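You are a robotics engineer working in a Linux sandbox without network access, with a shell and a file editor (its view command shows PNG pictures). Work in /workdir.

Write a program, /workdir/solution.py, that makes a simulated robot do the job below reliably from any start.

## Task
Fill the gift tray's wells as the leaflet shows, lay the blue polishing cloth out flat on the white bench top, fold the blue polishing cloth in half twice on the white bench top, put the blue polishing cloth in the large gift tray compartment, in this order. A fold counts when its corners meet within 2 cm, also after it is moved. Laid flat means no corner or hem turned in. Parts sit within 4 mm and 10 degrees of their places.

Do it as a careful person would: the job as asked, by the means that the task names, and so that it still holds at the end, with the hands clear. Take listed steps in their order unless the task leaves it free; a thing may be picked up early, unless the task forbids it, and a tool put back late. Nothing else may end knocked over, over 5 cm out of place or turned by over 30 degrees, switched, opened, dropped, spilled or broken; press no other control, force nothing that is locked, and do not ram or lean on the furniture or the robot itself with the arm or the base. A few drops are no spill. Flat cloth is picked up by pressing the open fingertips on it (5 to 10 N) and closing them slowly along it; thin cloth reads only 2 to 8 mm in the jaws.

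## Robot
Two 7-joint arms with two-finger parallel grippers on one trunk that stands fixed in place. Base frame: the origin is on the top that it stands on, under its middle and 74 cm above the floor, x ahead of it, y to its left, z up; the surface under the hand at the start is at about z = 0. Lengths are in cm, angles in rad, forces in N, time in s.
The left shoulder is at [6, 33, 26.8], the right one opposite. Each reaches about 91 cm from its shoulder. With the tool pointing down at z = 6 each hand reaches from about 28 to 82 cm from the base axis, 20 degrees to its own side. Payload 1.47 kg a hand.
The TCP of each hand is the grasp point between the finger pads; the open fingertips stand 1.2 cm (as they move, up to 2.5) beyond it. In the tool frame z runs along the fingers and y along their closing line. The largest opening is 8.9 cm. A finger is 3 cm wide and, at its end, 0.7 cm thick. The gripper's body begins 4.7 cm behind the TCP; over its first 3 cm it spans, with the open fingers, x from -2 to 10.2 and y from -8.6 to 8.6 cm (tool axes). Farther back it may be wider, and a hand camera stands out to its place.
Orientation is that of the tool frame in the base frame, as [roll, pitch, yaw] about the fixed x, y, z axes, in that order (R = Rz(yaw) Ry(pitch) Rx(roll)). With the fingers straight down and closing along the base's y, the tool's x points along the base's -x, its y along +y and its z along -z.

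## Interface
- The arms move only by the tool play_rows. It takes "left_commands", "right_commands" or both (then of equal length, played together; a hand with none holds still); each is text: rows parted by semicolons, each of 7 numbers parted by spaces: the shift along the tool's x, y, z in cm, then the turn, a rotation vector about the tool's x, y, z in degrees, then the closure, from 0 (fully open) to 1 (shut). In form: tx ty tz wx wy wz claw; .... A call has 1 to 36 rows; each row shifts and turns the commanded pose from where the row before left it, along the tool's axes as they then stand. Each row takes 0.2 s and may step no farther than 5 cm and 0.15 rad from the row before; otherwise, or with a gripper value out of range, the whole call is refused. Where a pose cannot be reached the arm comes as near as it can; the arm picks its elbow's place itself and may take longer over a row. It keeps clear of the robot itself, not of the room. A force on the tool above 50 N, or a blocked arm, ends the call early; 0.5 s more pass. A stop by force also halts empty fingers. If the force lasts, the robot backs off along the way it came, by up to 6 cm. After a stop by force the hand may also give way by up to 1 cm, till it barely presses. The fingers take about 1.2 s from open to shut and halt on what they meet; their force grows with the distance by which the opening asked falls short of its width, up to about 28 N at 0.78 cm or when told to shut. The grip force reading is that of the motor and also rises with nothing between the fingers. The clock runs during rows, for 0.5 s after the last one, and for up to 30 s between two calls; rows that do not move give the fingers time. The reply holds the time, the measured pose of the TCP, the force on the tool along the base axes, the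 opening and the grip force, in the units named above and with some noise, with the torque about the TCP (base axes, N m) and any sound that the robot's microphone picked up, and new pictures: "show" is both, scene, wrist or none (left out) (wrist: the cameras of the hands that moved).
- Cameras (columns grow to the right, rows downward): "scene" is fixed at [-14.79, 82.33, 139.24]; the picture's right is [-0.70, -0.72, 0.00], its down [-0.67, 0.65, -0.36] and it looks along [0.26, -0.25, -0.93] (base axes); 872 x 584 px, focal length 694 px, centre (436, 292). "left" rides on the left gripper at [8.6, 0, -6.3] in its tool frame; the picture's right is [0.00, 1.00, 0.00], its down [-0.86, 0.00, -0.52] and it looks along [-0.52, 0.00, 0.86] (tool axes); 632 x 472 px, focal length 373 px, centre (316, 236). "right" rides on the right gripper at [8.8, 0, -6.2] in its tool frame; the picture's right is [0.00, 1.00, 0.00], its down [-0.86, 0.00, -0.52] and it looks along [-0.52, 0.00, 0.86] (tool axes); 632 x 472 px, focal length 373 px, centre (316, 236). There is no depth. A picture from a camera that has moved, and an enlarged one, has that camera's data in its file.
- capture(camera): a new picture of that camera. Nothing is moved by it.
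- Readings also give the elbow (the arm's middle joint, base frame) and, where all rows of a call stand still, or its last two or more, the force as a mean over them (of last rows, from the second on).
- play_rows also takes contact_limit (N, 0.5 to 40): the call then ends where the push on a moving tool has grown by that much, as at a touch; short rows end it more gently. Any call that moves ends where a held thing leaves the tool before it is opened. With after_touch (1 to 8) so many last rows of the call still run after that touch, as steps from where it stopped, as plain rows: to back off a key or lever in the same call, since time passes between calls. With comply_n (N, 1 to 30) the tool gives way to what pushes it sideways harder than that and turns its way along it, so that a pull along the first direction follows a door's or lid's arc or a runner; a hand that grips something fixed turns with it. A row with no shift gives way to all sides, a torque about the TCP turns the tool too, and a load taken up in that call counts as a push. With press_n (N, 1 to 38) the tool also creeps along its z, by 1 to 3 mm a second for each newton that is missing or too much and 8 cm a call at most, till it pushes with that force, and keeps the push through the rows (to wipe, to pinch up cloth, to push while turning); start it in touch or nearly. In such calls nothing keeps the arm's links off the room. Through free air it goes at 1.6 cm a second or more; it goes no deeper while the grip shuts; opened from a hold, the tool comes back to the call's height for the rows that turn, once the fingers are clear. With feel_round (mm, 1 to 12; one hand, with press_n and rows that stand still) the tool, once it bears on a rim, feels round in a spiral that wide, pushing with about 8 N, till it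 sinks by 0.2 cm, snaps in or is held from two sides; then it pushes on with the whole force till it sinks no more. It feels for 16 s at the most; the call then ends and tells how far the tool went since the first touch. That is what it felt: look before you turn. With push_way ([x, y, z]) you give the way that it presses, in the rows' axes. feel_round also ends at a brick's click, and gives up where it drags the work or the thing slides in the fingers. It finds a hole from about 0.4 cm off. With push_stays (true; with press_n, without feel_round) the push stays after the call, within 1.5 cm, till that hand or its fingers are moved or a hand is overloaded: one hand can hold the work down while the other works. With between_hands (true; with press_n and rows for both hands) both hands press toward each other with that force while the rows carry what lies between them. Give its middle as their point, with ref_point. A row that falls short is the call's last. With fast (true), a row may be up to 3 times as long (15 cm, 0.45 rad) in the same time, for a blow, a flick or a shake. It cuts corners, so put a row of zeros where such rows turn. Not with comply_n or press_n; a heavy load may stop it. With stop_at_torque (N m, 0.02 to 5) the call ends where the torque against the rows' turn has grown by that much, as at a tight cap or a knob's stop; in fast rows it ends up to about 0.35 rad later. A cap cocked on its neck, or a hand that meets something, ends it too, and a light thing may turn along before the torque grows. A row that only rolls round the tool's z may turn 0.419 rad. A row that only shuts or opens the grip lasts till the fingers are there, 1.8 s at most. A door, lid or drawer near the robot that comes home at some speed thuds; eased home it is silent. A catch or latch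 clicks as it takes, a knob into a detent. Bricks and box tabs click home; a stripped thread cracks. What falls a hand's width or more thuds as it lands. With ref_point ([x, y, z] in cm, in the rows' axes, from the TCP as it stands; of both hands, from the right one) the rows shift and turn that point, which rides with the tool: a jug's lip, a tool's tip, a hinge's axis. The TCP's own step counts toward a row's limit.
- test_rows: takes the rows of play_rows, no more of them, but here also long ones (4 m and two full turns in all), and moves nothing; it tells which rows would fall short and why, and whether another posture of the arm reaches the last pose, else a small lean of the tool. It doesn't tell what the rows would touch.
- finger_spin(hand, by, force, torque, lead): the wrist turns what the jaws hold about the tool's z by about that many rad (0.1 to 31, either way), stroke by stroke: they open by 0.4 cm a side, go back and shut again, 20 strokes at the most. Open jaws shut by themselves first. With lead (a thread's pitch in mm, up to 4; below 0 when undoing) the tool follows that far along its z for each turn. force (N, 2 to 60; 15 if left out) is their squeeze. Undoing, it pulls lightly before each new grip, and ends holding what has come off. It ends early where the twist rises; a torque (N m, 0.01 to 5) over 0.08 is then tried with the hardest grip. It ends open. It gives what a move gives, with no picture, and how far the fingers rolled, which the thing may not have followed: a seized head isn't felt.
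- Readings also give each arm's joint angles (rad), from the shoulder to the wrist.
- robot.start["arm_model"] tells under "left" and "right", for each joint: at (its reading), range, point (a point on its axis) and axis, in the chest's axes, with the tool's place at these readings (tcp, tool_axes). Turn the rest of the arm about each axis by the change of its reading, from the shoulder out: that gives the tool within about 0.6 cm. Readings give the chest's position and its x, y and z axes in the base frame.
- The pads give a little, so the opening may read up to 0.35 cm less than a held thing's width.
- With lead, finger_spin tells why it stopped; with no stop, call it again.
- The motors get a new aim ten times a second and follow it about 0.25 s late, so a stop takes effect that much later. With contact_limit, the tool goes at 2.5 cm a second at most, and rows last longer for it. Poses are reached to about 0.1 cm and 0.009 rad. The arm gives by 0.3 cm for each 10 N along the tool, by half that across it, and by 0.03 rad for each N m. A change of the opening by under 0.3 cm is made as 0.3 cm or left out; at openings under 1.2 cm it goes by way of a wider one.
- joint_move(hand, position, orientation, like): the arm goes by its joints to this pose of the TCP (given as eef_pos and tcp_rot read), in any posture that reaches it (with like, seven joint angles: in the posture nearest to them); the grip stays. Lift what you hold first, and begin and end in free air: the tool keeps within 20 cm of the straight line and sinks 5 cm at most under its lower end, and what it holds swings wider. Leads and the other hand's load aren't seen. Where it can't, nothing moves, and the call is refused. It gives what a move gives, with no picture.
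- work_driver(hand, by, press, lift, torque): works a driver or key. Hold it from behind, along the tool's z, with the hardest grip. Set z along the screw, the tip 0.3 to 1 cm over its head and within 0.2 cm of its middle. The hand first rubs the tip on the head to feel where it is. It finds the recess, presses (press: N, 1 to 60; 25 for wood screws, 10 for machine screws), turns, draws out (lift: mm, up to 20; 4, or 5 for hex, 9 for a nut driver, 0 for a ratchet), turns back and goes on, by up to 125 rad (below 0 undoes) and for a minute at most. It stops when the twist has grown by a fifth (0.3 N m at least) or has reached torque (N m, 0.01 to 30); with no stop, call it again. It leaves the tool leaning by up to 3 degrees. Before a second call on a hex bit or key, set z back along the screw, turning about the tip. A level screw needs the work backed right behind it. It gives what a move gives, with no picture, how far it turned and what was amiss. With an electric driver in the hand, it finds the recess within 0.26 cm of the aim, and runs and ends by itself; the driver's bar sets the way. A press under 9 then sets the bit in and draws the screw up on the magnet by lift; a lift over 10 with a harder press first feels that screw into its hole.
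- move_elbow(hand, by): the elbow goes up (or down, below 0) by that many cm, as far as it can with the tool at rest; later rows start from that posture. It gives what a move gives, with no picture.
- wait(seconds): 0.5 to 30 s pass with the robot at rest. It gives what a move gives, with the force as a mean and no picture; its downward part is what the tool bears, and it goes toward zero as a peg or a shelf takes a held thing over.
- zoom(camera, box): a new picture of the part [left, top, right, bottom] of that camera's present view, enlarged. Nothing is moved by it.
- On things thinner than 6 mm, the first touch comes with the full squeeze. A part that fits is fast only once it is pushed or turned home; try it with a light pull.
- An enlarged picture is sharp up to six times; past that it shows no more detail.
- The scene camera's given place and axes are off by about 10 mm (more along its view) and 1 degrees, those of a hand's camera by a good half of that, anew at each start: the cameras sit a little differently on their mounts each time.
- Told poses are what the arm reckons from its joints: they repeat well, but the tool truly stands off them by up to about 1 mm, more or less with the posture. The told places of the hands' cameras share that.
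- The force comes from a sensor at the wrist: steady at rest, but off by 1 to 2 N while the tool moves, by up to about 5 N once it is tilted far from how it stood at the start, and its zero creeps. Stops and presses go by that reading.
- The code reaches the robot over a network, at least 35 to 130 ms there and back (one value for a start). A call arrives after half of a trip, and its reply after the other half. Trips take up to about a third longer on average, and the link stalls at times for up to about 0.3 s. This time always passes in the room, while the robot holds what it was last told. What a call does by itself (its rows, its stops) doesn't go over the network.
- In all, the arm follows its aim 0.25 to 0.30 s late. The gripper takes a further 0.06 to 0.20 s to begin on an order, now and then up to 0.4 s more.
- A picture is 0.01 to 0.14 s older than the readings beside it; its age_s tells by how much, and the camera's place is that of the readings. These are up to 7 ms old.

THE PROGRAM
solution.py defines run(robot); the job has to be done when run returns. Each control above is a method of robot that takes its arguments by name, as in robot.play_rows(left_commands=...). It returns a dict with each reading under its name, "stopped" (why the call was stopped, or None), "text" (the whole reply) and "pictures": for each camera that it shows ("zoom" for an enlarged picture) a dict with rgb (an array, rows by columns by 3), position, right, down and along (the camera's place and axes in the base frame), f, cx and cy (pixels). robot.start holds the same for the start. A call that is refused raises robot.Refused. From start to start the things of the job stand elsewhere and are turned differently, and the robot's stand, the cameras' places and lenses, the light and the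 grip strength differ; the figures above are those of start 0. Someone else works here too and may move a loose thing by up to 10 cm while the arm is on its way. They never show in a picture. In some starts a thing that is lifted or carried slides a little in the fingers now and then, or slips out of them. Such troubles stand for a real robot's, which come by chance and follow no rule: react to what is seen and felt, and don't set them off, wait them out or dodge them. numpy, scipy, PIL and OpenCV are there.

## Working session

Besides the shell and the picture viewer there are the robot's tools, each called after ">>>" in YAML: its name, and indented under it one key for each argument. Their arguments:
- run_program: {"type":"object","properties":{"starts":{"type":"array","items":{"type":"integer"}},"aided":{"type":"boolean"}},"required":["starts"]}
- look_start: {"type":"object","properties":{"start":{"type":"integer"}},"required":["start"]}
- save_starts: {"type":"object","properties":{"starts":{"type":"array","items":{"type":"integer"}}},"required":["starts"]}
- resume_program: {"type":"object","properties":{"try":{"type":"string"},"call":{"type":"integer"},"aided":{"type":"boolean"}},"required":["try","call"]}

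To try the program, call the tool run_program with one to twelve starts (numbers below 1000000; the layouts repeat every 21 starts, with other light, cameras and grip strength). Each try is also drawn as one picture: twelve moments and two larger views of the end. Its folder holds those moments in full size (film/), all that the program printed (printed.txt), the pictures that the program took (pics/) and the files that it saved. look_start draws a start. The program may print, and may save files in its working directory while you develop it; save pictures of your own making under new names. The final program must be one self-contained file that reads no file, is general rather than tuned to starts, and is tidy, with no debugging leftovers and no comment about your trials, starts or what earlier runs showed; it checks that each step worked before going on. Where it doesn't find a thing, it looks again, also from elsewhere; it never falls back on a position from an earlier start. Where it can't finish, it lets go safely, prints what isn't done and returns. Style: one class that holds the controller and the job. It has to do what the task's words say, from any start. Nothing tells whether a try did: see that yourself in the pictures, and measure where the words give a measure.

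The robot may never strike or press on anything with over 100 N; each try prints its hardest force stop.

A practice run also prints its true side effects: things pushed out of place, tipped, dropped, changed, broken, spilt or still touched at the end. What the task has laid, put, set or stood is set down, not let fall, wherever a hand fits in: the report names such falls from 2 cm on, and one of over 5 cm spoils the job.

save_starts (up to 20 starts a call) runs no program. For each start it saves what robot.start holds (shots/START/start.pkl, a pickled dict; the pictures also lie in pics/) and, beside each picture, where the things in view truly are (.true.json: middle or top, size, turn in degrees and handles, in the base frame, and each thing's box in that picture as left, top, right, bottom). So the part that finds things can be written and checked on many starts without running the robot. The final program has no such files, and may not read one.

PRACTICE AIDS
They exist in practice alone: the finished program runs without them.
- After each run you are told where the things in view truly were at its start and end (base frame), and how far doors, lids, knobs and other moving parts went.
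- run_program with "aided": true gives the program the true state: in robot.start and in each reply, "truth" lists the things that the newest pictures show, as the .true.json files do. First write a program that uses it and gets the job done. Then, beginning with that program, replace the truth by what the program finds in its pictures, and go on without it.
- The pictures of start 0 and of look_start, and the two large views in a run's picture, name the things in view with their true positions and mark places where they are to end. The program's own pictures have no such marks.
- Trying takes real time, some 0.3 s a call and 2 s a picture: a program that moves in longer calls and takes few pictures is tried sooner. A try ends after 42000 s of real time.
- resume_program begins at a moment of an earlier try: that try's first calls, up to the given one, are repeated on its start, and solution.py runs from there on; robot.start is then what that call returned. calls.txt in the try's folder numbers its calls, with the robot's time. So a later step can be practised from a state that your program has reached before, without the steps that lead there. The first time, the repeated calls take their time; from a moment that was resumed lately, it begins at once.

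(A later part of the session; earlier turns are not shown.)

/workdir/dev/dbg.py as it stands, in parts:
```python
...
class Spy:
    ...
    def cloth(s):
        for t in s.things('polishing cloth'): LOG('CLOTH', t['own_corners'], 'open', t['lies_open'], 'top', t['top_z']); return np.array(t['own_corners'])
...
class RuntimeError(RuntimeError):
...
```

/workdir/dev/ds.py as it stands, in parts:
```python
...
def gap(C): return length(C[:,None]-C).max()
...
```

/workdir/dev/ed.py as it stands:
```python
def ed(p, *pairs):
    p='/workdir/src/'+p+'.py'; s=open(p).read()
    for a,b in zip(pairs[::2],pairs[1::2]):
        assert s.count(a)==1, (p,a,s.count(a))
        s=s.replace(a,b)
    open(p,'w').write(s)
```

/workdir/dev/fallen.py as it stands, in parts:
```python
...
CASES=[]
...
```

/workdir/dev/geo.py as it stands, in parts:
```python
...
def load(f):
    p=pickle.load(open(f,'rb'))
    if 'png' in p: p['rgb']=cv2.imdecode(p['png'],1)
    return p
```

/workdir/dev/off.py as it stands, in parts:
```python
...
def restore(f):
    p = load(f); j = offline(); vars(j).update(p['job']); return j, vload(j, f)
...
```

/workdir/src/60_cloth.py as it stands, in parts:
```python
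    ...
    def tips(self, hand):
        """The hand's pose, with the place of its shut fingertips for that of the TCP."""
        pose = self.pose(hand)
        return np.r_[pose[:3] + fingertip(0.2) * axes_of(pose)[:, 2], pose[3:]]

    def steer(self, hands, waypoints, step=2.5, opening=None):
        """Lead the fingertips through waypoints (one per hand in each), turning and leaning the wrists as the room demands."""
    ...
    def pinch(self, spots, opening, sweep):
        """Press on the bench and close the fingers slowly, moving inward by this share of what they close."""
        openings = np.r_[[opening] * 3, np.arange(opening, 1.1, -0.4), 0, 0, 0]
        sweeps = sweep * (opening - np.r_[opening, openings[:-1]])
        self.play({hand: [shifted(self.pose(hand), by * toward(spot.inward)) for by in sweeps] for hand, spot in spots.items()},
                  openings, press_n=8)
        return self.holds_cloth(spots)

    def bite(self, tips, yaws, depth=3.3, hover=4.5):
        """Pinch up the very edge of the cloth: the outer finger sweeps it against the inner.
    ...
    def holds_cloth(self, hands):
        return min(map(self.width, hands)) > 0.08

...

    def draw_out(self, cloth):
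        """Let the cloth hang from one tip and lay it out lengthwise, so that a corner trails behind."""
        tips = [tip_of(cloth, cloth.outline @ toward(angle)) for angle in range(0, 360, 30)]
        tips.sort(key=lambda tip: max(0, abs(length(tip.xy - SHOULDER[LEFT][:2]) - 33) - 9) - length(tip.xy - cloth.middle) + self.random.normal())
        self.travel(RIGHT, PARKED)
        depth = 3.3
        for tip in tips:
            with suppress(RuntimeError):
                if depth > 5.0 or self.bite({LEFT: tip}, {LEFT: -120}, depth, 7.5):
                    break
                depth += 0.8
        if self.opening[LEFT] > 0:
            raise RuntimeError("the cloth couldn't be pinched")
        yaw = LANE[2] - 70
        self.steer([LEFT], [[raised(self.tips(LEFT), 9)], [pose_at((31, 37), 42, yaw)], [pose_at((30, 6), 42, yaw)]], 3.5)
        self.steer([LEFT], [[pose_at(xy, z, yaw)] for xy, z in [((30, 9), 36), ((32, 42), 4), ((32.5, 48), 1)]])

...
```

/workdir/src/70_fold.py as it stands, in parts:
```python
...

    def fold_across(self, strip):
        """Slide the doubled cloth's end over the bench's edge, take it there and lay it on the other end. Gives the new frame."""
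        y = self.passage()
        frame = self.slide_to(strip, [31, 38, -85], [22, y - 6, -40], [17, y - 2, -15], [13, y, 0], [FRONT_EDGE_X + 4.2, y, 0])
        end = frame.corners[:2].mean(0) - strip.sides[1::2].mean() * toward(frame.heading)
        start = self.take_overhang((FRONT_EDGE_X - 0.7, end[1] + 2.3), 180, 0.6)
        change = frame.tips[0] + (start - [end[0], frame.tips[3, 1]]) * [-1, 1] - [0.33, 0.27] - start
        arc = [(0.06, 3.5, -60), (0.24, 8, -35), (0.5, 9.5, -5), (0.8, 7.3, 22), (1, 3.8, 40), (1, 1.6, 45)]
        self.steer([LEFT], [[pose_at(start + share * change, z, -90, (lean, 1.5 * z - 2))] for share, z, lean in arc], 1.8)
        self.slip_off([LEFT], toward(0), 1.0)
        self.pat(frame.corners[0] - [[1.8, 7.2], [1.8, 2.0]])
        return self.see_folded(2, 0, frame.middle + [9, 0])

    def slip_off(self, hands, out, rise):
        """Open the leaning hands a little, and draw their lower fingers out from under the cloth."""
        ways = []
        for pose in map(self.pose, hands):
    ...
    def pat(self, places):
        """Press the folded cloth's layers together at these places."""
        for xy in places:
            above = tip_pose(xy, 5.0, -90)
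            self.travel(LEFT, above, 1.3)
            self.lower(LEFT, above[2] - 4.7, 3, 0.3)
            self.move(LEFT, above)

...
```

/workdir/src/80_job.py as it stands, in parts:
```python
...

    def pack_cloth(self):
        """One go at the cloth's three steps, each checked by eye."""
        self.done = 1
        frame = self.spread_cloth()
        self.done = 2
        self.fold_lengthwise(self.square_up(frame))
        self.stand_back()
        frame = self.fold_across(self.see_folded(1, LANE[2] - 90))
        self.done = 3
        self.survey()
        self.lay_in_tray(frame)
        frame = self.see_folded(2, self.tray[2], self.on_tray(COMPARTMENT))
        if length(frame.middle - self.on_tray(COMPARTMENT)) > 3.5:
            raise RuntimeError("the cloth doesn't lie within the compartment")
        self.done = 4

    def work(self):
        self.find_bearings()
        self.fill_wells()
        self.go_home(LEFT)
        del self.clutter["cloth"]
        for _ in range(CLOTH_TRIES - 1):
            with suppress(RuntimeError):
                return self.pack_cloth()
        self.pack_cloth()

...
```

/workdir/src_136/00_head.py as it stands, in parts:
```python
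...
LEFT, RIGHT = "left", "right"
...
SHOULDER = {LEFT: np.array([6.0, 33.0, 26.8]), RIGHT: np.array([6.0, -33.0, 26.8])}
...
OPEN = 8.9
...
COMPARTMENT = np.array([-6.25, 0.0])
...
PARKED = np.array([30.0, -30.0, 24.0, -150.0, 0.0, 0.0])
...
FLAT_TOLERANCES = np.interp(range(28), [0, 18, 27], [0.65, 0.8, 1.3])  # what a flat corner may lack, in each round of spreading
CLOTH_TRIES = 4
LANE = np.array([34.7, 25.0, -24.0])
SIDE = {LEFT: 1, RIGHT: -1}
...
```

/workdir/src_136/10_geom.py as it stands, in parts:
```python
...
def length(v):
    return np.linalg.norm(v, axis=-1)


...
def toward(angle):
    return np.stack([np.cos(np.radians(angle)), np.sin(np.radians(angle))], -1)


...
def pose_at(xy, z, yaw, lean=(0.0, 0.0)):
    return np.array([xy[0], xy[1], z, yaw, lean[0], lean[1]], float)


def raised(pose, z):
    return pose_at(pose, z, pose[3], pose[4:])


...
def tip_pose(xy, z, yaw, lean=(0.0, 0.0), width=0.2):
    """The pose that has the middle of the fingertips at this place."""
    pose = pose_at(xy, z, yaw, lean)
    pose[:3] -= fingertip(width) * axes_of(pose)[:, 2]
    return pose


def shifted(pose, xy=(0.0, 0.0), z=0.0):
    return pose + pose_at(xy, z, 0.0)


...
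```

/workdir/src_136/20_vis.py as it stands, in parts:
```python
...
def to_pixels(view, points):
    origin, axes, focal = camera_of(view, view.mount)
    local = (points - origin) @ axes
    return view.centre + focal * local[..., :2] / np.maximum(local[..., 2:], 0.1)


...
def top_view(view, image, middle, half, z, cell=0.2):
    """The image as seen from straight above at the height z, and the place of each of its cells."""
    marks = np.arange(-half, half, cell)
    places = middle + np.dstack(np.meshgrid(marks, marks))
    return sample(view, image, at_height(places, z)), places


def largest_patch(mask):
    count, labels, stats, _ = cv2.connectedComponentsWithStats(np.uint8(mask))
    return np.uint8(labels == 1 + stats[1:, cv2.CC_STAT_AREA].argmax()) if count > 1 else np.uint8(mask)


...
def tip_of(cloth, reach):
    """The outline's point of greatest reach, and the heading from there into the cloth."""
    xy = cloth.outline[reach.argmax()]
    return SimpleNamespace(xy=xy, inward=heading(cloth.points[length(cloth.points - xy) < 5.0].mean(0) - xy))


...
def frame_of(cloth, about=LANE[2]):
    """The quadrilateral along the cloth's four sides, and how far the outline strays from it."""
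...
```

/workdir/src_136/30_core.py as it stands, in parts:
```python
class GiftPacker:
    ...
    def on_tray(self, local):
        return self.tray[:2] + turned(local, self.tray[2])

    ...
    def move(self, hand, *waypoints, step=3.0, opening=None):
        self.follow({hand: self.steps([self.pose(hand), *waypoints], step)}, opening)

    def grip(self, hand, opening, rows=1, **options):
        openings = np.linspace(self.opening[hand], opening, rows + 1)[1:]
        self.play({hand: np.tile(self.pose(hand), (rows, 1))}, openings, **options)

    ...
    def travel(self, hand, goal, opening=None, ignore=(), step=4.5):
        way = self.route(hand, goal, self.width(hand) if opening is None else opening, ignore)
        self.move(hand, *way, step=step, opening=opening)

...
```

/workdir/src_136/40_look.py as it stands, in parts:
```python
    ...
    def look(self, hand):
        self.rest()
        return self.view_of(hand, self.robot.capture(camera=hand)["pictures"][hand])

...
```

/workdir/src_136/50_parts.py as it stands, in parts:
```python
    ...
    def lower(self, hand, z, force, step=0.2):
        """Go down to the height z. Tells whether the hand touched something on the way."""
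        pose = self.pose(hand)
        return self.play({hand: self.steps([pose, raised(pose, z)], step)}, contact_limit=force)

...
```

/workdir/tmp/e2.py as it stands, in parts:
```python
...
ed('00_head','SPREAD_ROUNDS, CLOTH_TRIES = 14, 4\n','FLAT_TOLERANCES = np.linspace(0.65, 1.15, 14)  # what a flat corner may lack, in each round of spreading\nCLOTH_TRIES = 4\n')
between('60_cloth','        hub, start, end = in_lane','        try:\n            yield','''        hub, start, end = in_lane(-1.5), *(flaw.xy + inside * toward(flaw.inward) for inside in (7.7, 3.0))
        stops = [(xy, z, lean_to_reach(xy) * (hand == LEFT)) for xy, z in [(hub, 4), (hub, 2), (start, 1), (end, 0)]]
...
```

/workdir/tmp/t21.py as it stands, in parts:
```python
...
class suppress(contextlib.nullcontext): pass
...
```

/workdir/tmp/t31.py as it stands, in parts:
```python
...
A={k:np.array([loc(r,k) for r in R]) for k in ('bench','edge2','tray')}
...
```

View /workdir/tmp/a.png

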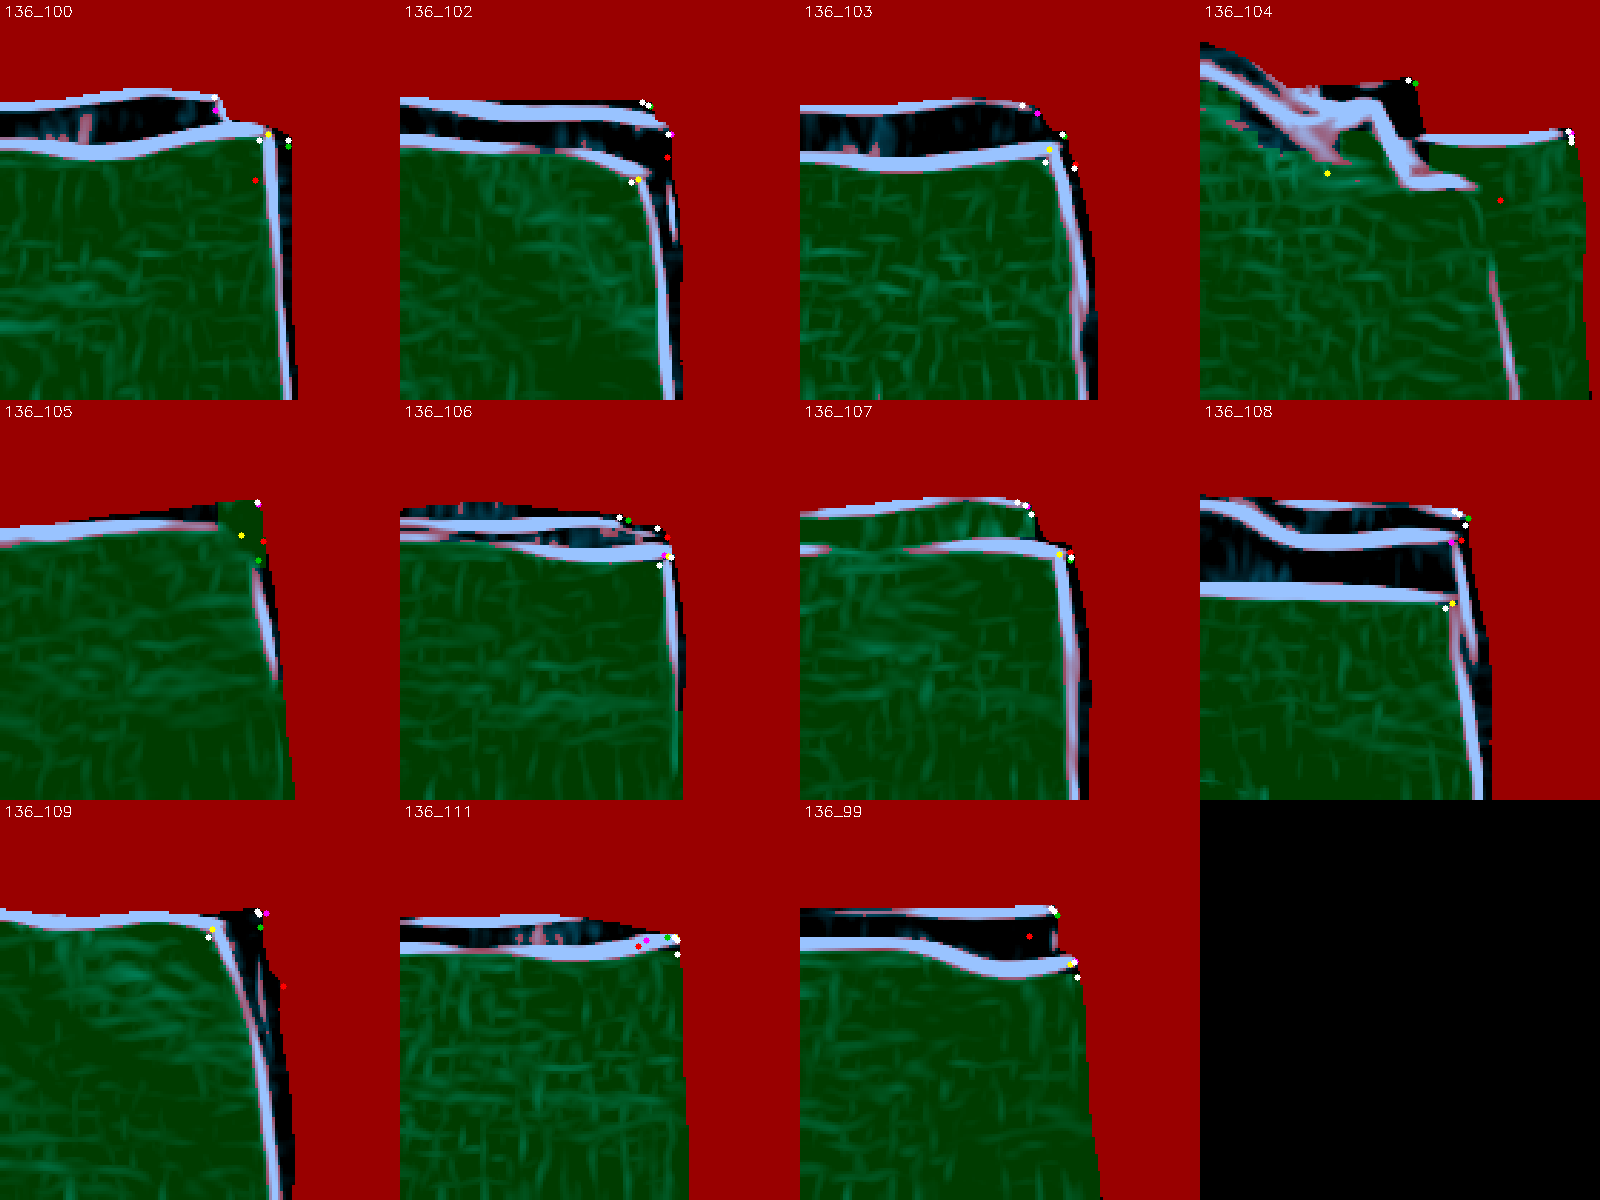

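```bash
cd /workdir; cat > tmp/t33.py <<'E'
exec(open('/workdir/tmp/t31.py').read().split("for k in E:\n    T=")[0])
T=np.array([r.cand['mix']+(r.grip[:2]-[r.endp[0],r.f.tips[3,1]])*[-1,1]-r.end[:2] for r in R])
D=(A['tray']-A['bench'])[new]; rng=np.random.default_rng(0)
for b in ([0.2,-0.7],[0.0,-0.7],[0.35,-0.8]):
  B=A['bench'].copy(); B[:,2:,:2]+=(T+b)[:,None]
  S=[]
  for a in B:
    for d in D:
        a2=a+rng.normal(0,[.12,.12,0],(4,3)); g=gap(a2+d)
        sil=a2[(a2[:,:2]@toward(np.array([15,45,75])).T).argmax(0),:2]; top=a2[3,:2]+rng.normal(0,.12,2)
        others=[s for s in sil]
        S.append([g,gap(a2),gap(sil),gap(np.vstack([sil,top])),gap(np.vstack([sil,top+[-.4,.15]]))])
  S=np.array(S); bad=(S[:,0]>=2); bad2=bad|(S[:,1]>=2); print(b,'final bad %.2f, or bench bad %.2f'%(bad.mean(),bad2.mean()))
  for k,n in ((2,'N'),(3,'N+top'),(4,'drift')):
    print('  ',n,*['| t%.1f redo %.2f bad %.2f %.2f'%(t,(S[:,k]>t).mean(),bad[S[:,k]<=t].mean(),bad2[S[:,k]<=t].mean()) for t in (1.0,1.2,1.4,1.6,1.9)])
E
python3 tmp/t33.py | tail -12
```

```text
[0.2, -0.7] final bad 0.25, or bench bad 0.36
   N | t1.0 redo 0.30 bad 0.23 0.29 | t1.2 redo 0.19 bad 0.22 0.30 | t1.4 redo 0.13 bad 0.21 0.30 | t1.6 redo 0.08 bad 0.21 0.31 | t1.9 redo 0.05 bad 0.22 0.33
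   N+top | t1.0 redo 0.54 bad 0.11 0.14 | t1.2 redo 0.41 bad 0.11 0.17 | t1.4 redo 0.30 bad 0.11 0.18 | t1.6 redo 0.21 bad 0.13 0.21 | t1.9 redo 0.11 bad 0.17 0.28
   drift | t1.0 redo 0.55 bad 0.08 0.13 | t1.2 redo 0.42 bad 0.10 0.16 | t1.4 redo 0.30 bad 0.10 0.17 | t1.6 redo 0.23 bad 0.11 0.20 | t1.9 redo 0.14 bad 0.14 0.25
[0.0, -0.7] final bad 0.23, or bench bad 0.32
   N | t1.0 redo 0.27 bad 0.19 0.23 | t1.2 redo 0.18 bad 0.19 0.24 | t1.4 redo 0.11 bad 0.19 0.25 | t1.6 redo 0.08 bad 0.20 0.27 | t1.9 redo 0.05 bad 0.20 0.29
   N+top | t1.0 redo 0.54 bad 0.10 0.13 | t1.2 redo 0.39 bad 0.11 0.14 | t1.4 redo 0.26 bad 0.12 0.15 | t1.6 redo 0.19 bad 0.13 0.18 | t1.9 redo 0.11 bad 0.15 0.24
   drift | t1.0 redo 0.60 bad 0.07 0.10 | t1.2 redo 0.41 bad 0.08 0.11 | t1.4 redo 0.27 bad 0.09 0.14 | t1.6 redo 0.21 bad 0.11 0.17 | t1.9 redo 0.14 bad 0.13 0.21
[0.35, -0.8] final bad 0.25, or bench bad 0.39
   N | t1.0 redo 0.38 bad 0.21 0.30 | t1.2 redo 0.26 bad 0.20 0.30 | t1.4 redo 0.18 bad 0.20 0.31 | t1.6 redo 0.12 bad 0.21 0.33 | t1.9 redo 0.07 bad 0.22 0.34
   N+top | t1.0 redo 0.58 bad 0.09 0.18 | t1.2 redo 0.47 bad 0.09 0.18 | t1.4 redo 0.34 bad 0.10 0.20 | t1.6 redo 0.23 bad 0.12 0.25 | t1.9 redo 0.13 bad 0.18 0.30
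   drift | t1.0 redo 0.63 bad 0.06 0.15 | t1.2 redo 0.46 bad 0.05 0.14 | t1.4 redo 0.33 bad 0.08 0.21 | t1.6 redo 0.24 bad 0.11 0.24 | t1.9 redo 0.16 bad 0.14 0.27
```

```bash
cd /workdir; cat > tmp/e1.py <<'E'
exec(open('dev/ed.py').read())
open('src/20_vis.py','a').write('''

def corner_spread(view, xy):
    """How far apart the corners lie that point to the far left: the top layer's, which shadows outline, and those that peep out."""
    cells, places = top_view(view, np.dstack([view.blue * view.clear, np.log(view.light + 0.05)]), xy - 1.5, 4.5, 0.1, 0.05)
    slope_y, slope_x = np.gradient(cv2.GaussianBlur(cells[..., 1], (0, 0), 1.0))
    even = np.minimum(cv2.blur(slope_x, (1, 9)), cv2.blur(slope_y, (9, 1))) > -0.021
    stack = largest_patch(cells[..., 0] > 0.15)
    top = cv2.dilate(largest_patch(cv2.erode(stack & even, np.ones((21, 21)))), np.ones((25, 25)))
    if not top.any():
        return np.inf
    tips = np.array([max(places[mask > 0], key=toward(way).dot) for mask, way in [(top, 45), (stack, 15), (stack, 45), (stack, 75)]])
    return length(tips - tips[:, None]).max()
''')
E
python3 tmp/e1.py; cat > tmp/t34.py <<'E'
exec(open('/workdir/dev/ds.py').read())
import time
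R=pickle.load(open('tmp/folds.pkl','rb')); out=[]
for r in R:
    xy=frame_of(r.S['bench'],0).corners[0]
    d=r.bench_f[:-8]; L=[l for l in open(d+'log.txt') if ' cap ' in l and 'closeup' in l]; c=''
    if L:
        n=max(int(l.split()[0][1:]) for l in L if int(l.split()[0][1:])<int(r.bench_f[-7:-4])); c='close %.1f'%corner_spread(restore(d+'c%03d.pkl'%n)[1],xy)
    t=time.time(); e=corner_spread(restore(r.bench_f)[1],xy)
    out.append((e,'%s est %.1f 2D %.1f 3D %.1f fin %.1f %s'%(r.name,e,gap(r.bench[:,:2]),gap(r.bench),gap(r.tray) if hasattr(r,'tray') else 0,c)))
out=[o[1].ljust(58) for o in sorted(out)]
for a,b in zip(out[:26],out[26:]): print(a,b)
E
python3 tmp/t34.py
```

```text
Traceback (most recent call last):
  File "/workdir/tmp/t34.py", line 6, in <module>
    d=r.bench_f[:-8]; L=[l for l in open(d+'log.txt') if ' cap ' in l and 'closeup' in l]; c=''
                                    ~~~~^^^^^^^^^^^^^
FileNotFoundError: [Errno 2] No such file or directory: '/workdir/runs/100_start65/clog.txt'
```

```bash
cd /workdir; sed -i "s/d=r.bench_f\[:-8\]/d=r.bench_f.rsplit('\/',1)[0]+'\/'/" tmp/t34.py; python3 tmp/t34.py
```

```text
136_105 est 0.2 2D 1.0 3D 1.0 fin 0.9 close 0.5            136_106 est 1.3 2D 0.8 3D 1.2 fin 1.1 close 1.2           
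136_111 est 0.3 2D 0.7 3D 0.9 fin 1.0 close 0.4            100_70 est 1.3 2D 1.1 3D 1.5 fin 1.9                      
100_63 est 0.3 2D 1.7 3D 1.7 fin 2.4                       105_81 est 1.4 2D 1.1 3D 1.5 fin 2.1                      
100_73 est 0.4 2D 1.9 3D 2.0 fin 2.2                       136_99 est 1.4 2D 0.9 3D 0.9 fin 0.7 close 1.3            
100_64 est 0.5 2D 1.4 3D 1.7 fin 1.8                       136_108 est 1.4 2D 1.3 3D 1.4 fin 1.5 close 1.6           
117_93 est 0.6 2D 2.3 3D 2.3 fin 1.7                       117_94 est 1.5 2D 1.2 3D 1.5 fin 1.2                      
105_80 est 0.7 2D 0.7 3D 0.7 fin 1.1                       136_107 est 1.5 2D 1.4 3D 1.4 fin 2.1 close 1.3           
105_75 est 0.7 2D 0.8 3D 1.1 fin 1.6                       117_95 est 1.6 2D 1.5 3D 1.9 fin 2.3                      
132_97 est 0.7 2D 0.4 3D 1.0 fin 1.2                       096_56 est 1.6 2D 0.8 3D 0.9 fin 1.1                      
100_66 est 0.8 2D 1.4 3D 1.9 fin 1.6                       136_100 est 1.6 2D 1.7 3D 1.8 fin 2.0 close 1.6           
117_87 est 0.8 2D 0.8 3D 0.9 fin 1.6                       136_109 est 1.6 2D 1.8 3D 2.0 fin 2.3 close 0.9           
105_76 est 0.9 2D 0.7 3D 0.9 fin 1.3                       117_89 est 1.8 2D 1.5 3D 1.9 fin 1.6                      
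100_65 est 1.1 2D 2.9 3D 2.9 fin 2.9                       100_71 est 1.9 2D 1.0 3D 1.3 fin 1.8                      
105_79 est 1.1 2D 0.9 3D 1.2 fin 1.5                       117_92 est 1.9 2D 1.7 3D 1.7 fin 0.0                      
105_84 est 1.1 2D 0.7 3D 1.2 fin 1.5                       100_69 est 1.9 2D 1.8 3D 1.8 fin 1.4                      
100_72 est 1.1 2D 6.1 3D 6.2 fin 3.9                       105_82 est 1.9 2D 1.9 3D 2.0 fin 1.5                      
100_68 est 1.1 2D 1.5 3D 1.6 fin 1.5                       105_85 est 2.0 2D 1.5 3D 1.6 fin 2.6                      
105_86 est 1.1 2D 1.0 3D 1.2 fin 1.7                       136_103 est 2.0 2D 1.3 3D 1.4 fin 1.9 close 1.8           
096_51 est 1.2 2D 1.1 3D 1.4 fin 1.8                       134_90 est 2.1 2D 2.0 3D 2.4 fin 2.3                      
100_74 est 1.2 2D 0.8 3D 1.0 fin 1.5                       117_91 est 2.5 2D 2.7 3D 2.8 fin 1.8                      
117_92 est 1.2 2D 0.5 3D 1.3 fin 1.4                       096_61 est 2.6 2D 2.6 3D 2.9 fin 23.8                     
117_98 est 1.2 2D 1.5 3D 1.7 fin 2.7                       117_97 est 2.8 2D 2.3 3D 2.5 fin 1.4                      
136_102 est 1.2 2D 0.9 3D 1.4 fin 1.7 close 1.3            117_90 est 2.9 2D 2.5 3D 2.8 fin 3.5                      
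096_59 est 1.2 2D 1.6 3D 1.6 fin 1.3                       136_104 est 3.4 2D 4.2 3D 4.7 fin 13.6 close 3.3          
133_90 est 1.2 2D 1.2 3D 1.5 fin 2.4                       117_88 est 3.8 2D 2.8 3D 2.8 fin 2.2                      
131_97 est 1.3 2D 1.1 3D 1.4 fin 2.0                       100_67 est 4.4 2D 5.1 3D 5.1 fin 4.9                      
```

```bash
cd /workdir; cat > tmp/e1.py <<'E'
exec(open('dev/ed.py').read())
ed('20_vis','''def corner_spread(view, xy):
    """How far apart the corners lie that point to the far left: the top layer's, which shadows outline, and those that peep out."""''','''def stacked_tips(view, xy):
    """The stacked corners here that point to the far left: the top one, which shadows outline, and those that peep out."""''',
'''        return np.inf
    tips = np.array([max(places[mask > 0], key=toward(way).dot) for mask, way in [(top, 45), (stack, 15), (stack, 45), (stack, 75)]])
    return length(tips - tips[:, None]).max()''','''        raise RuntimeError("the cloth's corners weren't where they had been seen")
    return np.array([max(places[mask > 0], key=toward(way).dot) for mask, way in [(top, 45), (stack, 15), (stack, 45), (stack, 75)]])''')
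E
python3 tmp/e1.py; cat > tmp/t34.py <<'E'
exec(open('/workdir/dev/ds.py').read())
R=pickle.load(open('tmp/folds.pkl','rb')); out=[]; E={}; ims=[]
for r in R:
    f=frame_of(r.S['edge1'],0); xy=f.corners[0]
    lo=stacked_tips(restore(r.edge1_f)[1],xy); up=stacked_tips(restore(r.bench_f)[1],xy)
    e=gap(np.vstack([lo,up])); m=r.edge1[:2,:2].mean(0)
    if gap(r.edge1[:2])<2.2:
      for k,v in dict(mix=(f.tips[0]+xy)/2,mean=lo.mean(0),two=(lo[0]+lo[length(lo-lo[0]).argmax()])/2,mid=(lo.min(0)+lo.max(0))/2,mix2=(lo.mean(0)+xy)/2).items(): E.setdefault(k,[]).append(v-m)
    out.append((e,'%s lo %.1f(%.1f) up %.1f all %.1f 2D %.1f 3D %.1f fin %.1f'%(r.name,gap(lo),gap(r.edge1[:2,:2]),gap(up),e,gap(r.bench[:,:2]),gap(r.bench),gap(r.tray) if hasattr(r,'tray') else 0)))
out=[o[1].ljust(62) for o in sorted(out)]
for a,b in zip(out[:26],out[26:]): print(a,b)
for k,v in E.items(): print(k,np.mean(v,0),np.std(v,0))
E
python3 tmp/t34.py
```

```text
136_111 lo 0.3(0.4) up 0.4 all 0.6 2D 0.7 3D 0.9 fin 1.0       100_69 lo 1.0(1.1) up 1.9 all 1.9 2D 1.8 3D 1.8 fin 1.4       
105_80 lo 0.2(1.3) up 0.8 all 0.8 2D 0.7 3D 0.7 fin 1.1        136_103 lo 0.3(0.6) up 1.9 all 1.9 2D 1.3 3D 1.4 fin 1.9      
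132_97 lo 0.6(0.2) up 0.8 all 0.9 2D 0.4 3D 1.0 fin 1.2        117_89 lo 0.4(1.0) up 1.9 all 1.9 2D 1.5 3D 1.9 fin 1.6       
105_75 lo 0.4(0.1) up 0.9 all 0.9 2D 0.8 3D 1.1 fin 1.6        136_105 lo 1.2(0.6) up 0.3 all 1.9 2D 1.0 3D 1.0 fin 0.9      
117_87 lo 0.3(0.1) up 0.8 all 0.9 2D 0.8 3D 0.9 fin 1.6        117_95 lo 1.5(0.4) up 1.5 all 1.9 2D 1.5 3D 1.9 fin 2.3       
100_73 lo 0.8(1.1) up 0.3 all 1.0 2D 1.9 3D 2.0 fin 2.2        105_85 lo 0.3(0.8) up 1.9 all 1.9 2D 1.5 3D 1.6 fin 2.6       
105_76 lo 0.2(0.8) up 1.0 all 1.0 2D 0.7 3D 0.9 fin 1.3        136_107 lo 0.8(0.1) up 1.6 all 2.0 2D 1.4 3D 1.4 fin 2.1      
105_86 lo 0.4(0.8) up 1.1 all 1.1 2D 1.0 3D 1.2 fin 1.7        105_81 lo 0.8(0.6) up 1.4 all 2.0 2D 1.1 3D 1.5 fin 2.1       
136_106 lo 0.6(0.7) up 1.3 all 1.3 2D 0.8 3D 1.2 fin 1.1       136_102 lo 1.4(1.1) up 1.2 all 2.1 2D 0.9 3D 1.4 fin 1.7      
131_97 lo 0.4(0.7) up 1.2 all 1.3 2D 1.1 3D 1.4 fin 2.0        096_59 lo 1.4(1.2) up 1.3 all 2.1 2D 1.6 3D 1.6 fin 1.3       
100_74 lo 0.2(0.5) up 1.2 all 1.3 2D 0.8 3D 1.0 fin 1.5        134_90 lo 0.5(0.4) up 2.1 all 2.1 2D 2.0 3D 2.4 fin 2.3       
136_99 lo 0.2(0.8) up 1.4 all 1.4 2D 0.9 3D 0.9 fin 0.7        100_66 lo 2.2(1.0) up 0.9 all 2.2 2D 1.4 3D 1.9 fin 1.6       
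100_72 lo 1.0(5.6) up 1.1 all 1.4 2D 6.1 3D 6.2 fin 3.9        096_51 lo 1.7(0.6) up 1.2 all 2.2 2D 1.1 3D 1.4 fin 1.8       
117_92 lo 0.8(0.6) up 1.1 all 1.5 2D 0.5 3D 1.3 fin 1.4        136_108 lo 2.3(0.1) up 1.4 all 2.3 2D 1.3 3D 1.4 fin 1.5      
133_90 lo 0.5(0.8) up 1.6 all 1.6 2D 1.2 3D 1.5 fin 2.4        105_82 lo 0.8(0.7) up 2.4 all 2.4 2D 1.9 3D 2.0 fin 1.5       
096_56 lo 1.1(0.9) up 1.6 all 1.6 2D 0.8 3D 0.9 fin 1.1        105_79 lo 2.4(1.1) up 1.1 all 2.4 2D 0.9 3D 1.2 fin 1.5       
117_93 lo 0.6(1.2) up 0.6 all 1.6 2D 2.3 3D 2.3 fin 1.7        100_71 lo 2.1(0.5) up 2.0 all 2.5 2D 1.0 3D 1.3 fin 1.8       
100_64 lo 0.6(0.6) up 0.6 all 1.7 2D 1.4 3D 1.7 fin 1.8        096_61 lo 0.5(1.2) up 2.7 all 2.7 2D 2.6 3D 2.9 fin 23.8      
117_94 lo 1.1(0.6) up 1.6 all 1.7 2D 1.2 3D 1.5 fin 1.2        117_91 lo 1.4(0.6) up 2.5 all 2.8 2D 2.7 3D 2.8 fin 1.8       
100_70 lo 1.6(1.5) up 1.2 all 1.7 2D 1.1 3D 1.5 fin 1.9        117_90 lo 1.5(1.7) up 2.9 all 2.9 2D 2.5 3D 2.8 fin 3.5       
136_100 lo 1.1(1.1) up 1.7 all 1.7 2D 1.7 3D 1.8 fin 2.0       117_97 lo 0.8(1.3) up 2.9 all 2.9 2D 2.3 3D 2.5 fin 1.4       
105_84 lo 1.3(0.6) up 1.2 all 1.7 2D 0.7 3D 1.2 fin 1.5        100_65 lo 2.8(2.4) up 1.1 all 3.3 2D 2.9 3D 2.9 fin 2.9       
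136_109 lo 1.2(1.1) up 0.8 all 1.8 2D 1.8 3D 2.0 fin 2.3       117_88 lo 0.5(0.7) up 3.7 all 3.7 2D 2.8 3D 2.8 fin 2.2       
100_68 lo 1.4(0.6) up 1.1 all 1.8 2D 1.5 3D 1.6 fin 1.5        100_63 lo 3.8(1.3) up 0.3 all 3.8 2D 1.7 3D 1.7 fin 2.4       
117_92 lo 1.3(0.8) up 1.9 all 1.9 2D 1.7 3D 1.7 fin 0.0        100_67 lo 2.7(2.4) up 4.3 all 4.7 2D 5.1 3D 5.1 fin 4.9       
117_98 lo 1.2(1.2) up 1.2 all 1.9 2D 1.5 3D 1.7 fin 2.7        136_104 lo 2.6(2.5) up 7.6 all 7.6 2D 4.2 3D 4.7 fin 13.6     
mix [0.28 0.29] [0.26 0.21]
mean [ 0.17 -0.08] [0.26 0.22]
two [ 0.12 -0.06] [0.39 0.31]
mid [ 0.08 -0.1 ] [0.32 0.25]
mix2 [0.31 0.25] [0.22 0.22]
```

```bash
cd /workdir; cat > tmp/e1.py <<'E'
exec(open('dev/ed.py').read())
ed('70_fold','''    def fold_across(self, strip):''','''    def fold_across(self, strip, tolerance):''',
'''        change = frame.tips[0] + (start - [end[0], frame.tips[3, 1]]) * [-1, 1] - [0.33, 0.27] - start
''','''        corner = (frame.tips[0] + frame.corners[0]) / 2 - 0.3
        change = corner + (start - [end[0], frame.tips[3, 1]]) * [-1, 1] + FOLD_ALLOWANCE - start
''',
'''        self.pat(frame.corners[0] - [[1.8, 7.2], [1.8, 2.0]])
''','''        self.pat(frame.corners[0] - [[1.8, 7.2], [1.8, 2.0]])
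        self.travel(LEFT, pose_at(corner + [3, -3.5], 12, -90, (0, -8)), OPEN)
        tips = np.vstack([corner, stacked_tips(self.look(LEFT), corner)])
        if length(tips - tips[:, None]).max() > tolerance:
            raise RuntimeError("the cloth's corners don't meet")
''')
ed('00_head','CLOTH_TRIES = 4\n','''FOLD_TOLERANCES = [1.5, 1.7, 2.0, 2.3, 2.6]  # how far apart its folded corners may look, in each go at the cloth
FOLD_ALLOWANCE = np.array([0.42, -0.4])  # the upper corners are aimed this far off, since they settle and creep the other way
''')
ed('80_job','def pack_cloth(self):','def pack_cloth(self, tolerance):','LANE[2] - 90))','LANE[2] - 90), tolerance)',
'''        for _ in range(CLOTH_TRIES - 1):
            with suppress(RuntimeError):
                return self.pack_cloth()
        self.pack_cloth()''','''        for tolerance in FOLD_TOLERANCES[:-1]:
            with suppress(RuntimeError):
                return self.pack_cloth(tolerance)
        self.pack_cloth(FOLD_TOLERANCES[-1])''')
ed('60_cloth','''    def draw_out(self, cloth):
        """Let the cloth hang from one tip and lay it out lengthwise, so that a corner trails behind."""
        tips = [tip_of(cloth, cloth.outline @ toward(angle)) for angle in range(0, 360, 30)]
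        tips.sort(key=lambda tip: max(0, abs(length(tip.xy - SHOULDER[LEFT][:2]) - 33) - 9) - length(tip.xy - cloth.middle) + self.random.normal())
        self.travel(RIGHT, PARKED)
        depth = 3.3
        for tip in tips:
            with suppress(RuntimeError):
                if depth > 5.0 or self.bite({LEFT: tip}, {LEFT: -120}, depth, 7.5):
                    break
                depth += 0.8
        if self.opening[LEFT] > 0:
            raise RuntimeError("the cloth couldn't be pinched")
        yaw = LANE[2] - 70
        self.steer([LEFT], [[raised(self.tips(LEFT), 9)], [pose_at((31, 37), 42, yaw)], [pose_at((30, 6), 42, yaw)]], 3.5)
''','''    def take_tip(self, cloth):
        """Pinch up a tip of the cloth that stands far out and is easy to reach."""
        tips = [tip_of(cloth, cloth.outline @ toward(angle)) for angle in range(0, 360, 30)]
        tips.sort(key=lambda tip: max(0, abs(length(tip.xy - SHOULDER[LEFT][:2]) - 33) - 9) - length(tip.xy - cloth.middle) + self.random.normal())
        depth = 3.3
        for tip in tips:
            with suppress(RuntimeError):
                if depth > 5.0 or self.bite({LEFT: tip}, {LEFT: -120}, depth, 7.5):
                    return
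                depth += 0.8

    def take_from_tray(self):
        """Pinch up the cloth where it covers the compartment's middle, and lift it clear."""
        above = tip_pose(self.on_tray(COMPARTMENT), 6.0, -90, width=5.0)
        self.travel(LEFT, above, 5.0)
        self.lower(LEFT, above[2] - 5.6, 4, 0.3)
        self.pinch({LEFT: SimpleNamespace(inward=0.0)}, 5.0, 0.0)
        self.move(LEFT, raised(above, 33))

    def draw_out(self, cloth):
        """Let the cloth hang from one point and lay it out lengthwise, so that a corner trails behind."""
        self.travel(RIGHT, PARKED)
        if length(cloth.points - self.on_tray(COMPARTMENT)).min() < 0.5:
            self.take_from_tray()
        else:
            self.take_tip(cloth)
        if self.opening[LEFT] > 0 or not self.holds_cloth([LEFT]):
            raise RuntimeError("the cloth couldn't be pinched")
        yaw = LANE[2] - 70
        self.steer([LEFT], [[shifted(self.tips(LEFT), z=9)], [pose_at((31, 37), 42, yaw)], [pose_at((30, 6), 42, yaw)]], 3.5)
''')
E
python3 tmp/e1.py; grep -n "thimble\|!!\|FAIL" runs/136_start101/log.txt | head -20 | cut -c1-200; sed -n '/^#11[0-9]/,/^#135/p' runs/136_start101/log.txt | cut -c1-170 | head -50; cat dev/sl.py; cat dev/fallen.py
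```

```text
84:    !! stopped in row 4 (left hand): the held thing left the tool; the commanded pose is now the measured one
130:    !! RAISE no upright thimble was found <lambda>>fill_wells>pick_up>approach>seek
131:FAIL Traceback (most recent call last):
153:<run_path>.RuntimeError: no upright thimble was found
#110 cap left pick_up>approach>seek>survey>look_from>look
#111 [170s t=172] look_from>travel>move l [ 32.09  52.13  34.   -89.67   0.3  -17.7 ] z=34.0 F=[-0.4 -0.4  0.4] M=[ 3. -7. -2.] w=8.89,g=0.0 q3,7=0.3,1.0
#113 cap left pick_up>approach>seek>survey>look_from>look
#114 [174s t=176] look_from>travel>move l [ 19.97  83.1   34.03 -90.34  -0.13 -17.88] z=34.03 F=[-0.9 -0.1 -0.4] M=[  0. -12.  -5.] w=8.89,g=0.1 q3,7=-0.2,0.4
#116 cap left pick_up>approach>seek>survey>look_from>look
TRAY [15.97 76.88 -1.88]
#117 [180s t=181] look_from>travel>move l [ 17.12  60.99  32.05   0.3  -21.77  -0.03] z=32.05 F=[-0.2 -0.5  0.3] M=[6. 0. 3.] w=8.89,g=0.1 q3,7=-0.1,1.7
#119 cap left pick_up>approach>seek>survey>look_from>look
#120 [184s t=186] look_from>travel>move l [ 26.97  42.98  33.96 -90.02  -0.21 -18.11] z=33.96 F=[-0.7  0.2  0. ] M=[ -3. -11.  -3.] w=8.89,g=0.0 q3,7=0.3,1.0
#122 cap left pick_up>approach>seek>survey>look_from>look
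#123 [187s t=190] look_from>travel>move l [ 15.    73.99  34.07 -89.93   0.06 -17.88] z=34.07 F=[-0.7  0.   0.1] M=[ -2. -11.  -3.] w=8.89,g=0.0 q3,7=-0.3,0.4
#125 cap left pick_up>approach>seek>survey>look_from>look
TRAY [16.05 77.19 -2.5 ]
#126 [193s t=196] look_from>travel>move l [ 27.99  67.01  32.01   0.07 -21.83   0.06] z=32.01 F=[-0.6 -0.2  0.2] M=[ 1. -5.  2.] w=8.89,g=0.1 q3,7=-0.1,1.9
#128 cap left pick_up>approach>seek>survey>look_from>look
#129 [197s t=201] look_from>travel>move l [ 38.05  48.92  34.07 -90.12  -0.13 -18.45] z=34.07 F=[-0.3 -0.6  0.2] M=[ 6. -5. -1.] w=8.89,g=0.1 q3,7=0.3,1.2
#131 cap left pick_up>approach>seek>survey>look_from>look
#132 [201s t=206] look_from>travel>move l [ 26.1   79.94  34.03 -90.11  -0.07 -17.88] z=34.03 F=[-0.6 -0.3 -0.1] M=[  4. -10.  -3.] w=8.89,g=0.1 q3,7=-0.2,0.5
#134 cap left pick_up>approach>seek>survey>look_from>look
TRAY [15.97 77.19 -4.58]
#135 [205s t=212] look_from>travel>move l [ 21.96  70.02  31.99   0.21 -22.17  -0.11] z=31.99 F=[-0.6 -0.1 -0.1] M=[ 1. -7.  1.] w=8.89,g=0.0 q3,7=-0.3,1.7
import glob, re, pickle, sys
n=0
for d in sorted(glob.glob('runs/*_start*')):
    try: L=open(d+'/log.txt').read().split('\n')
    except: continue
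    if not any('fill_wells' in l or 'pick_up' in l for l in L): continue
    n+=1
    for i,l in enumerate(L):
        if 'left the tool' in l and re.search('pick_up|deliver', L[i-1]):
            call=int(L[i-1].split()[0][1:])
            w=[re.search(r'w=([\d.]+)',x) for x in L[max(0,i-8):i-1]]; w=[x.group(1) for x in w if x]
            fs=[f for f in sorted(glob.glob(d+'/c*.pkl')) if int(f.split('/c')[-1][:-4])>call][:6]
            seen={}
            for f in fs:
                for t in pickle.load(open(f,'rb'))['truth'] or []: seen[t['name']]=t
            m=re.search(r' l \[ *([-\d.]+) +([-\d.]+) +([-\d.]+)',L[i-1]); x,y,z=map(float,m.groups())
            print(d[5:],call,L[i-1].split()[3][-22:],(x,y,z),w[-1:])
print(n)
exec(open('/workdir/dev/off.py').read())
CASES=[]
for r,n,name in (('101_start70',160,'thimble'),('102_start1',80,'phial'),('105_start78',212,'ring'),('101_start64',82,'pot'),('096_start60',151,'ring'),('105_start83',103,'thimble')):
    fs=[f for f in sorted(glob.glob(f'/workdir/runs/{r}/c*.pkl')) if int(f.split('/c')[-1][:-4])>n][:10]
    T=sorted([t for f in fs for t in load(f)['truth'] or [] if name in t['name']],key=lambda t:t.get('tilt',0))[-1]
    CASES.append((r,name,fs,T))
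```

```bash
cd /workdir; python3 dev/sl.py | tail -30; sed -i "s/('105_start83',103,'thimble'))/('105_start83',103,'thimble'),('136_start101',107,'thimble'))/" dev/fallen.py; cat > tmp/t35.py <<'E'
exec(open('/workdir/dev/fallen.py').read())
rows=[]
for r,name,fs,T in CASES:
    print(r,T); c=np.array(T.get('centre',T.get('middle')),float); ims=[]
    for f in fs:
        j,v=restore(f); q=to_pixels(v,c)
        if not(20<q[0]<612 and 20<q[1]<452): continue
        im=cv2.resize(cv2.getRectSubPix(v.rgb[...,::-1].copy(),(110,110),tuple(q)),(220,220),interpolation=cv2.INTER_CUBIC); im=(255*(im/255.)**0.7).astype(np.uint8)
        cv2.putText(im,f[-8:],(3,14),0,.45,(0,0,255)); ims.append(im)
    rows.append(np.hstack((ims+[0*ims[0]]*6)[:6]))
cv2.imwrite('tmp/a.png',np.vstack(rows))
E
python3 tmp/t35.py
```

```text
062_start14 81 ll_wells>deliver>carry (30.4, 31.63, 9.03) ['3.96']
062_start4 149 fill_wells>pick_up (31.45, 54.01, 8.2) ['3.81']
063_start0 82 ll_wells>deliver>carry (29.81, 37.23, 14.01) ['4.0']
078_start11 127 ll_wells>deliver>carry (21.44, 76.02, 8.21) ['3.8']
081_start38 126 ork>fill_wells>pick_up (45.69, 46.08, 8.2) ['3.8']
091_start43 38 ll_wells>deliver>carry (18.15, 92.98, 8.3) ['3.19']
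091_start50 160 ork>fill_wells>pick_up (25.58, 54.96, 8.24) ['3.92']
096_start60 151 ll_wells>deliver>carry (44.21, 42.13, 13.95) ['4.02']
100_start66 162 ll_wells>deliver>carry (31.35, 67.37, 8.25) ['3.84']
101_start64 82 ll_wells>deliver>carry (34.54, 44.35, 14.0) ['4.0']
101_start70 160 ll_wells>deliver>carry (25.44, 78.36, 8.45) ['1.67']
102_start1 80 ll_wells>deliver>carry (29.89, 65.57, 8.28) ['2.56']
102_start14 159 fill_wells>pick_up (36.23, 49.41, 8.13) ['3.96']
103_start6 105 ll_wells>deliver>carry (33.0, 39.1, 8.31) ['1.76']
103_start6 142 fill_wells>pick_up (36.88, 52.78, 8.23) ['3.92']
104_start1 81 fill_wells>pick_up (35.3, 41.59, 8.23) ['4.0']
104_start10 147 fill_wells>pick_up (33.15, 41.22, 8.15) ['3.96']
104_start11 41 fill_wells>pick_up (17.42, 97.21, 5.54) ['4.75']
104_start4 82 ll_wells>deliver>carry (44.07, 34.41, 8.69) ['3.97']
104_start4 98 ll_wells>deliver>carry (34.02, 45.5, 10.48) ['3.97']
105_start75 37 ll_wells>deliver>carry (23.48, 76.51, 8.3) ['3.59']
105_start75 171 ll_wells>deliver>carry (45.93, 39.64, 8.22) ['3.44']
105_start78 97 ork>fill_wells>pick_up (12.04, 70.26, 8.62) ['4.0']
105_start78 174 ll_wells>deliver>carry (33.35, 53.09, 8.23) ['3.84']
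105_start83 103 ork>fill_wells>pick_up (30.48, 31.23, 8.31) ['1.76']
105_start84 83 ll_wells>deliver>carry (31.4, 54.37, 10.4) ['3.99']
117_start94 82 ll_wells>deliver>carry (35.36, 44.8, 10.53) ['3.97']
117_start95 130 ork>fill_wells>pick_up (26.82, 54.3, 8.13) ['3.88']
136_start101 104 ork>fill_wells>pick_up (33.4, 24.61, 8.29) ['1.76']
204Traceback (most recent call last):
  File "/workdir/tmp/t35.py", line 1, in <module>
    exec(open('/workdir/dev/fallen.py').read())
    ~~~~^^^^^^^^^^^^^^^^^^^^^^^^^^^^^^^^^^^^^^^
  File "<string>", line 5, in <module>
IndexError: list index out of range
```

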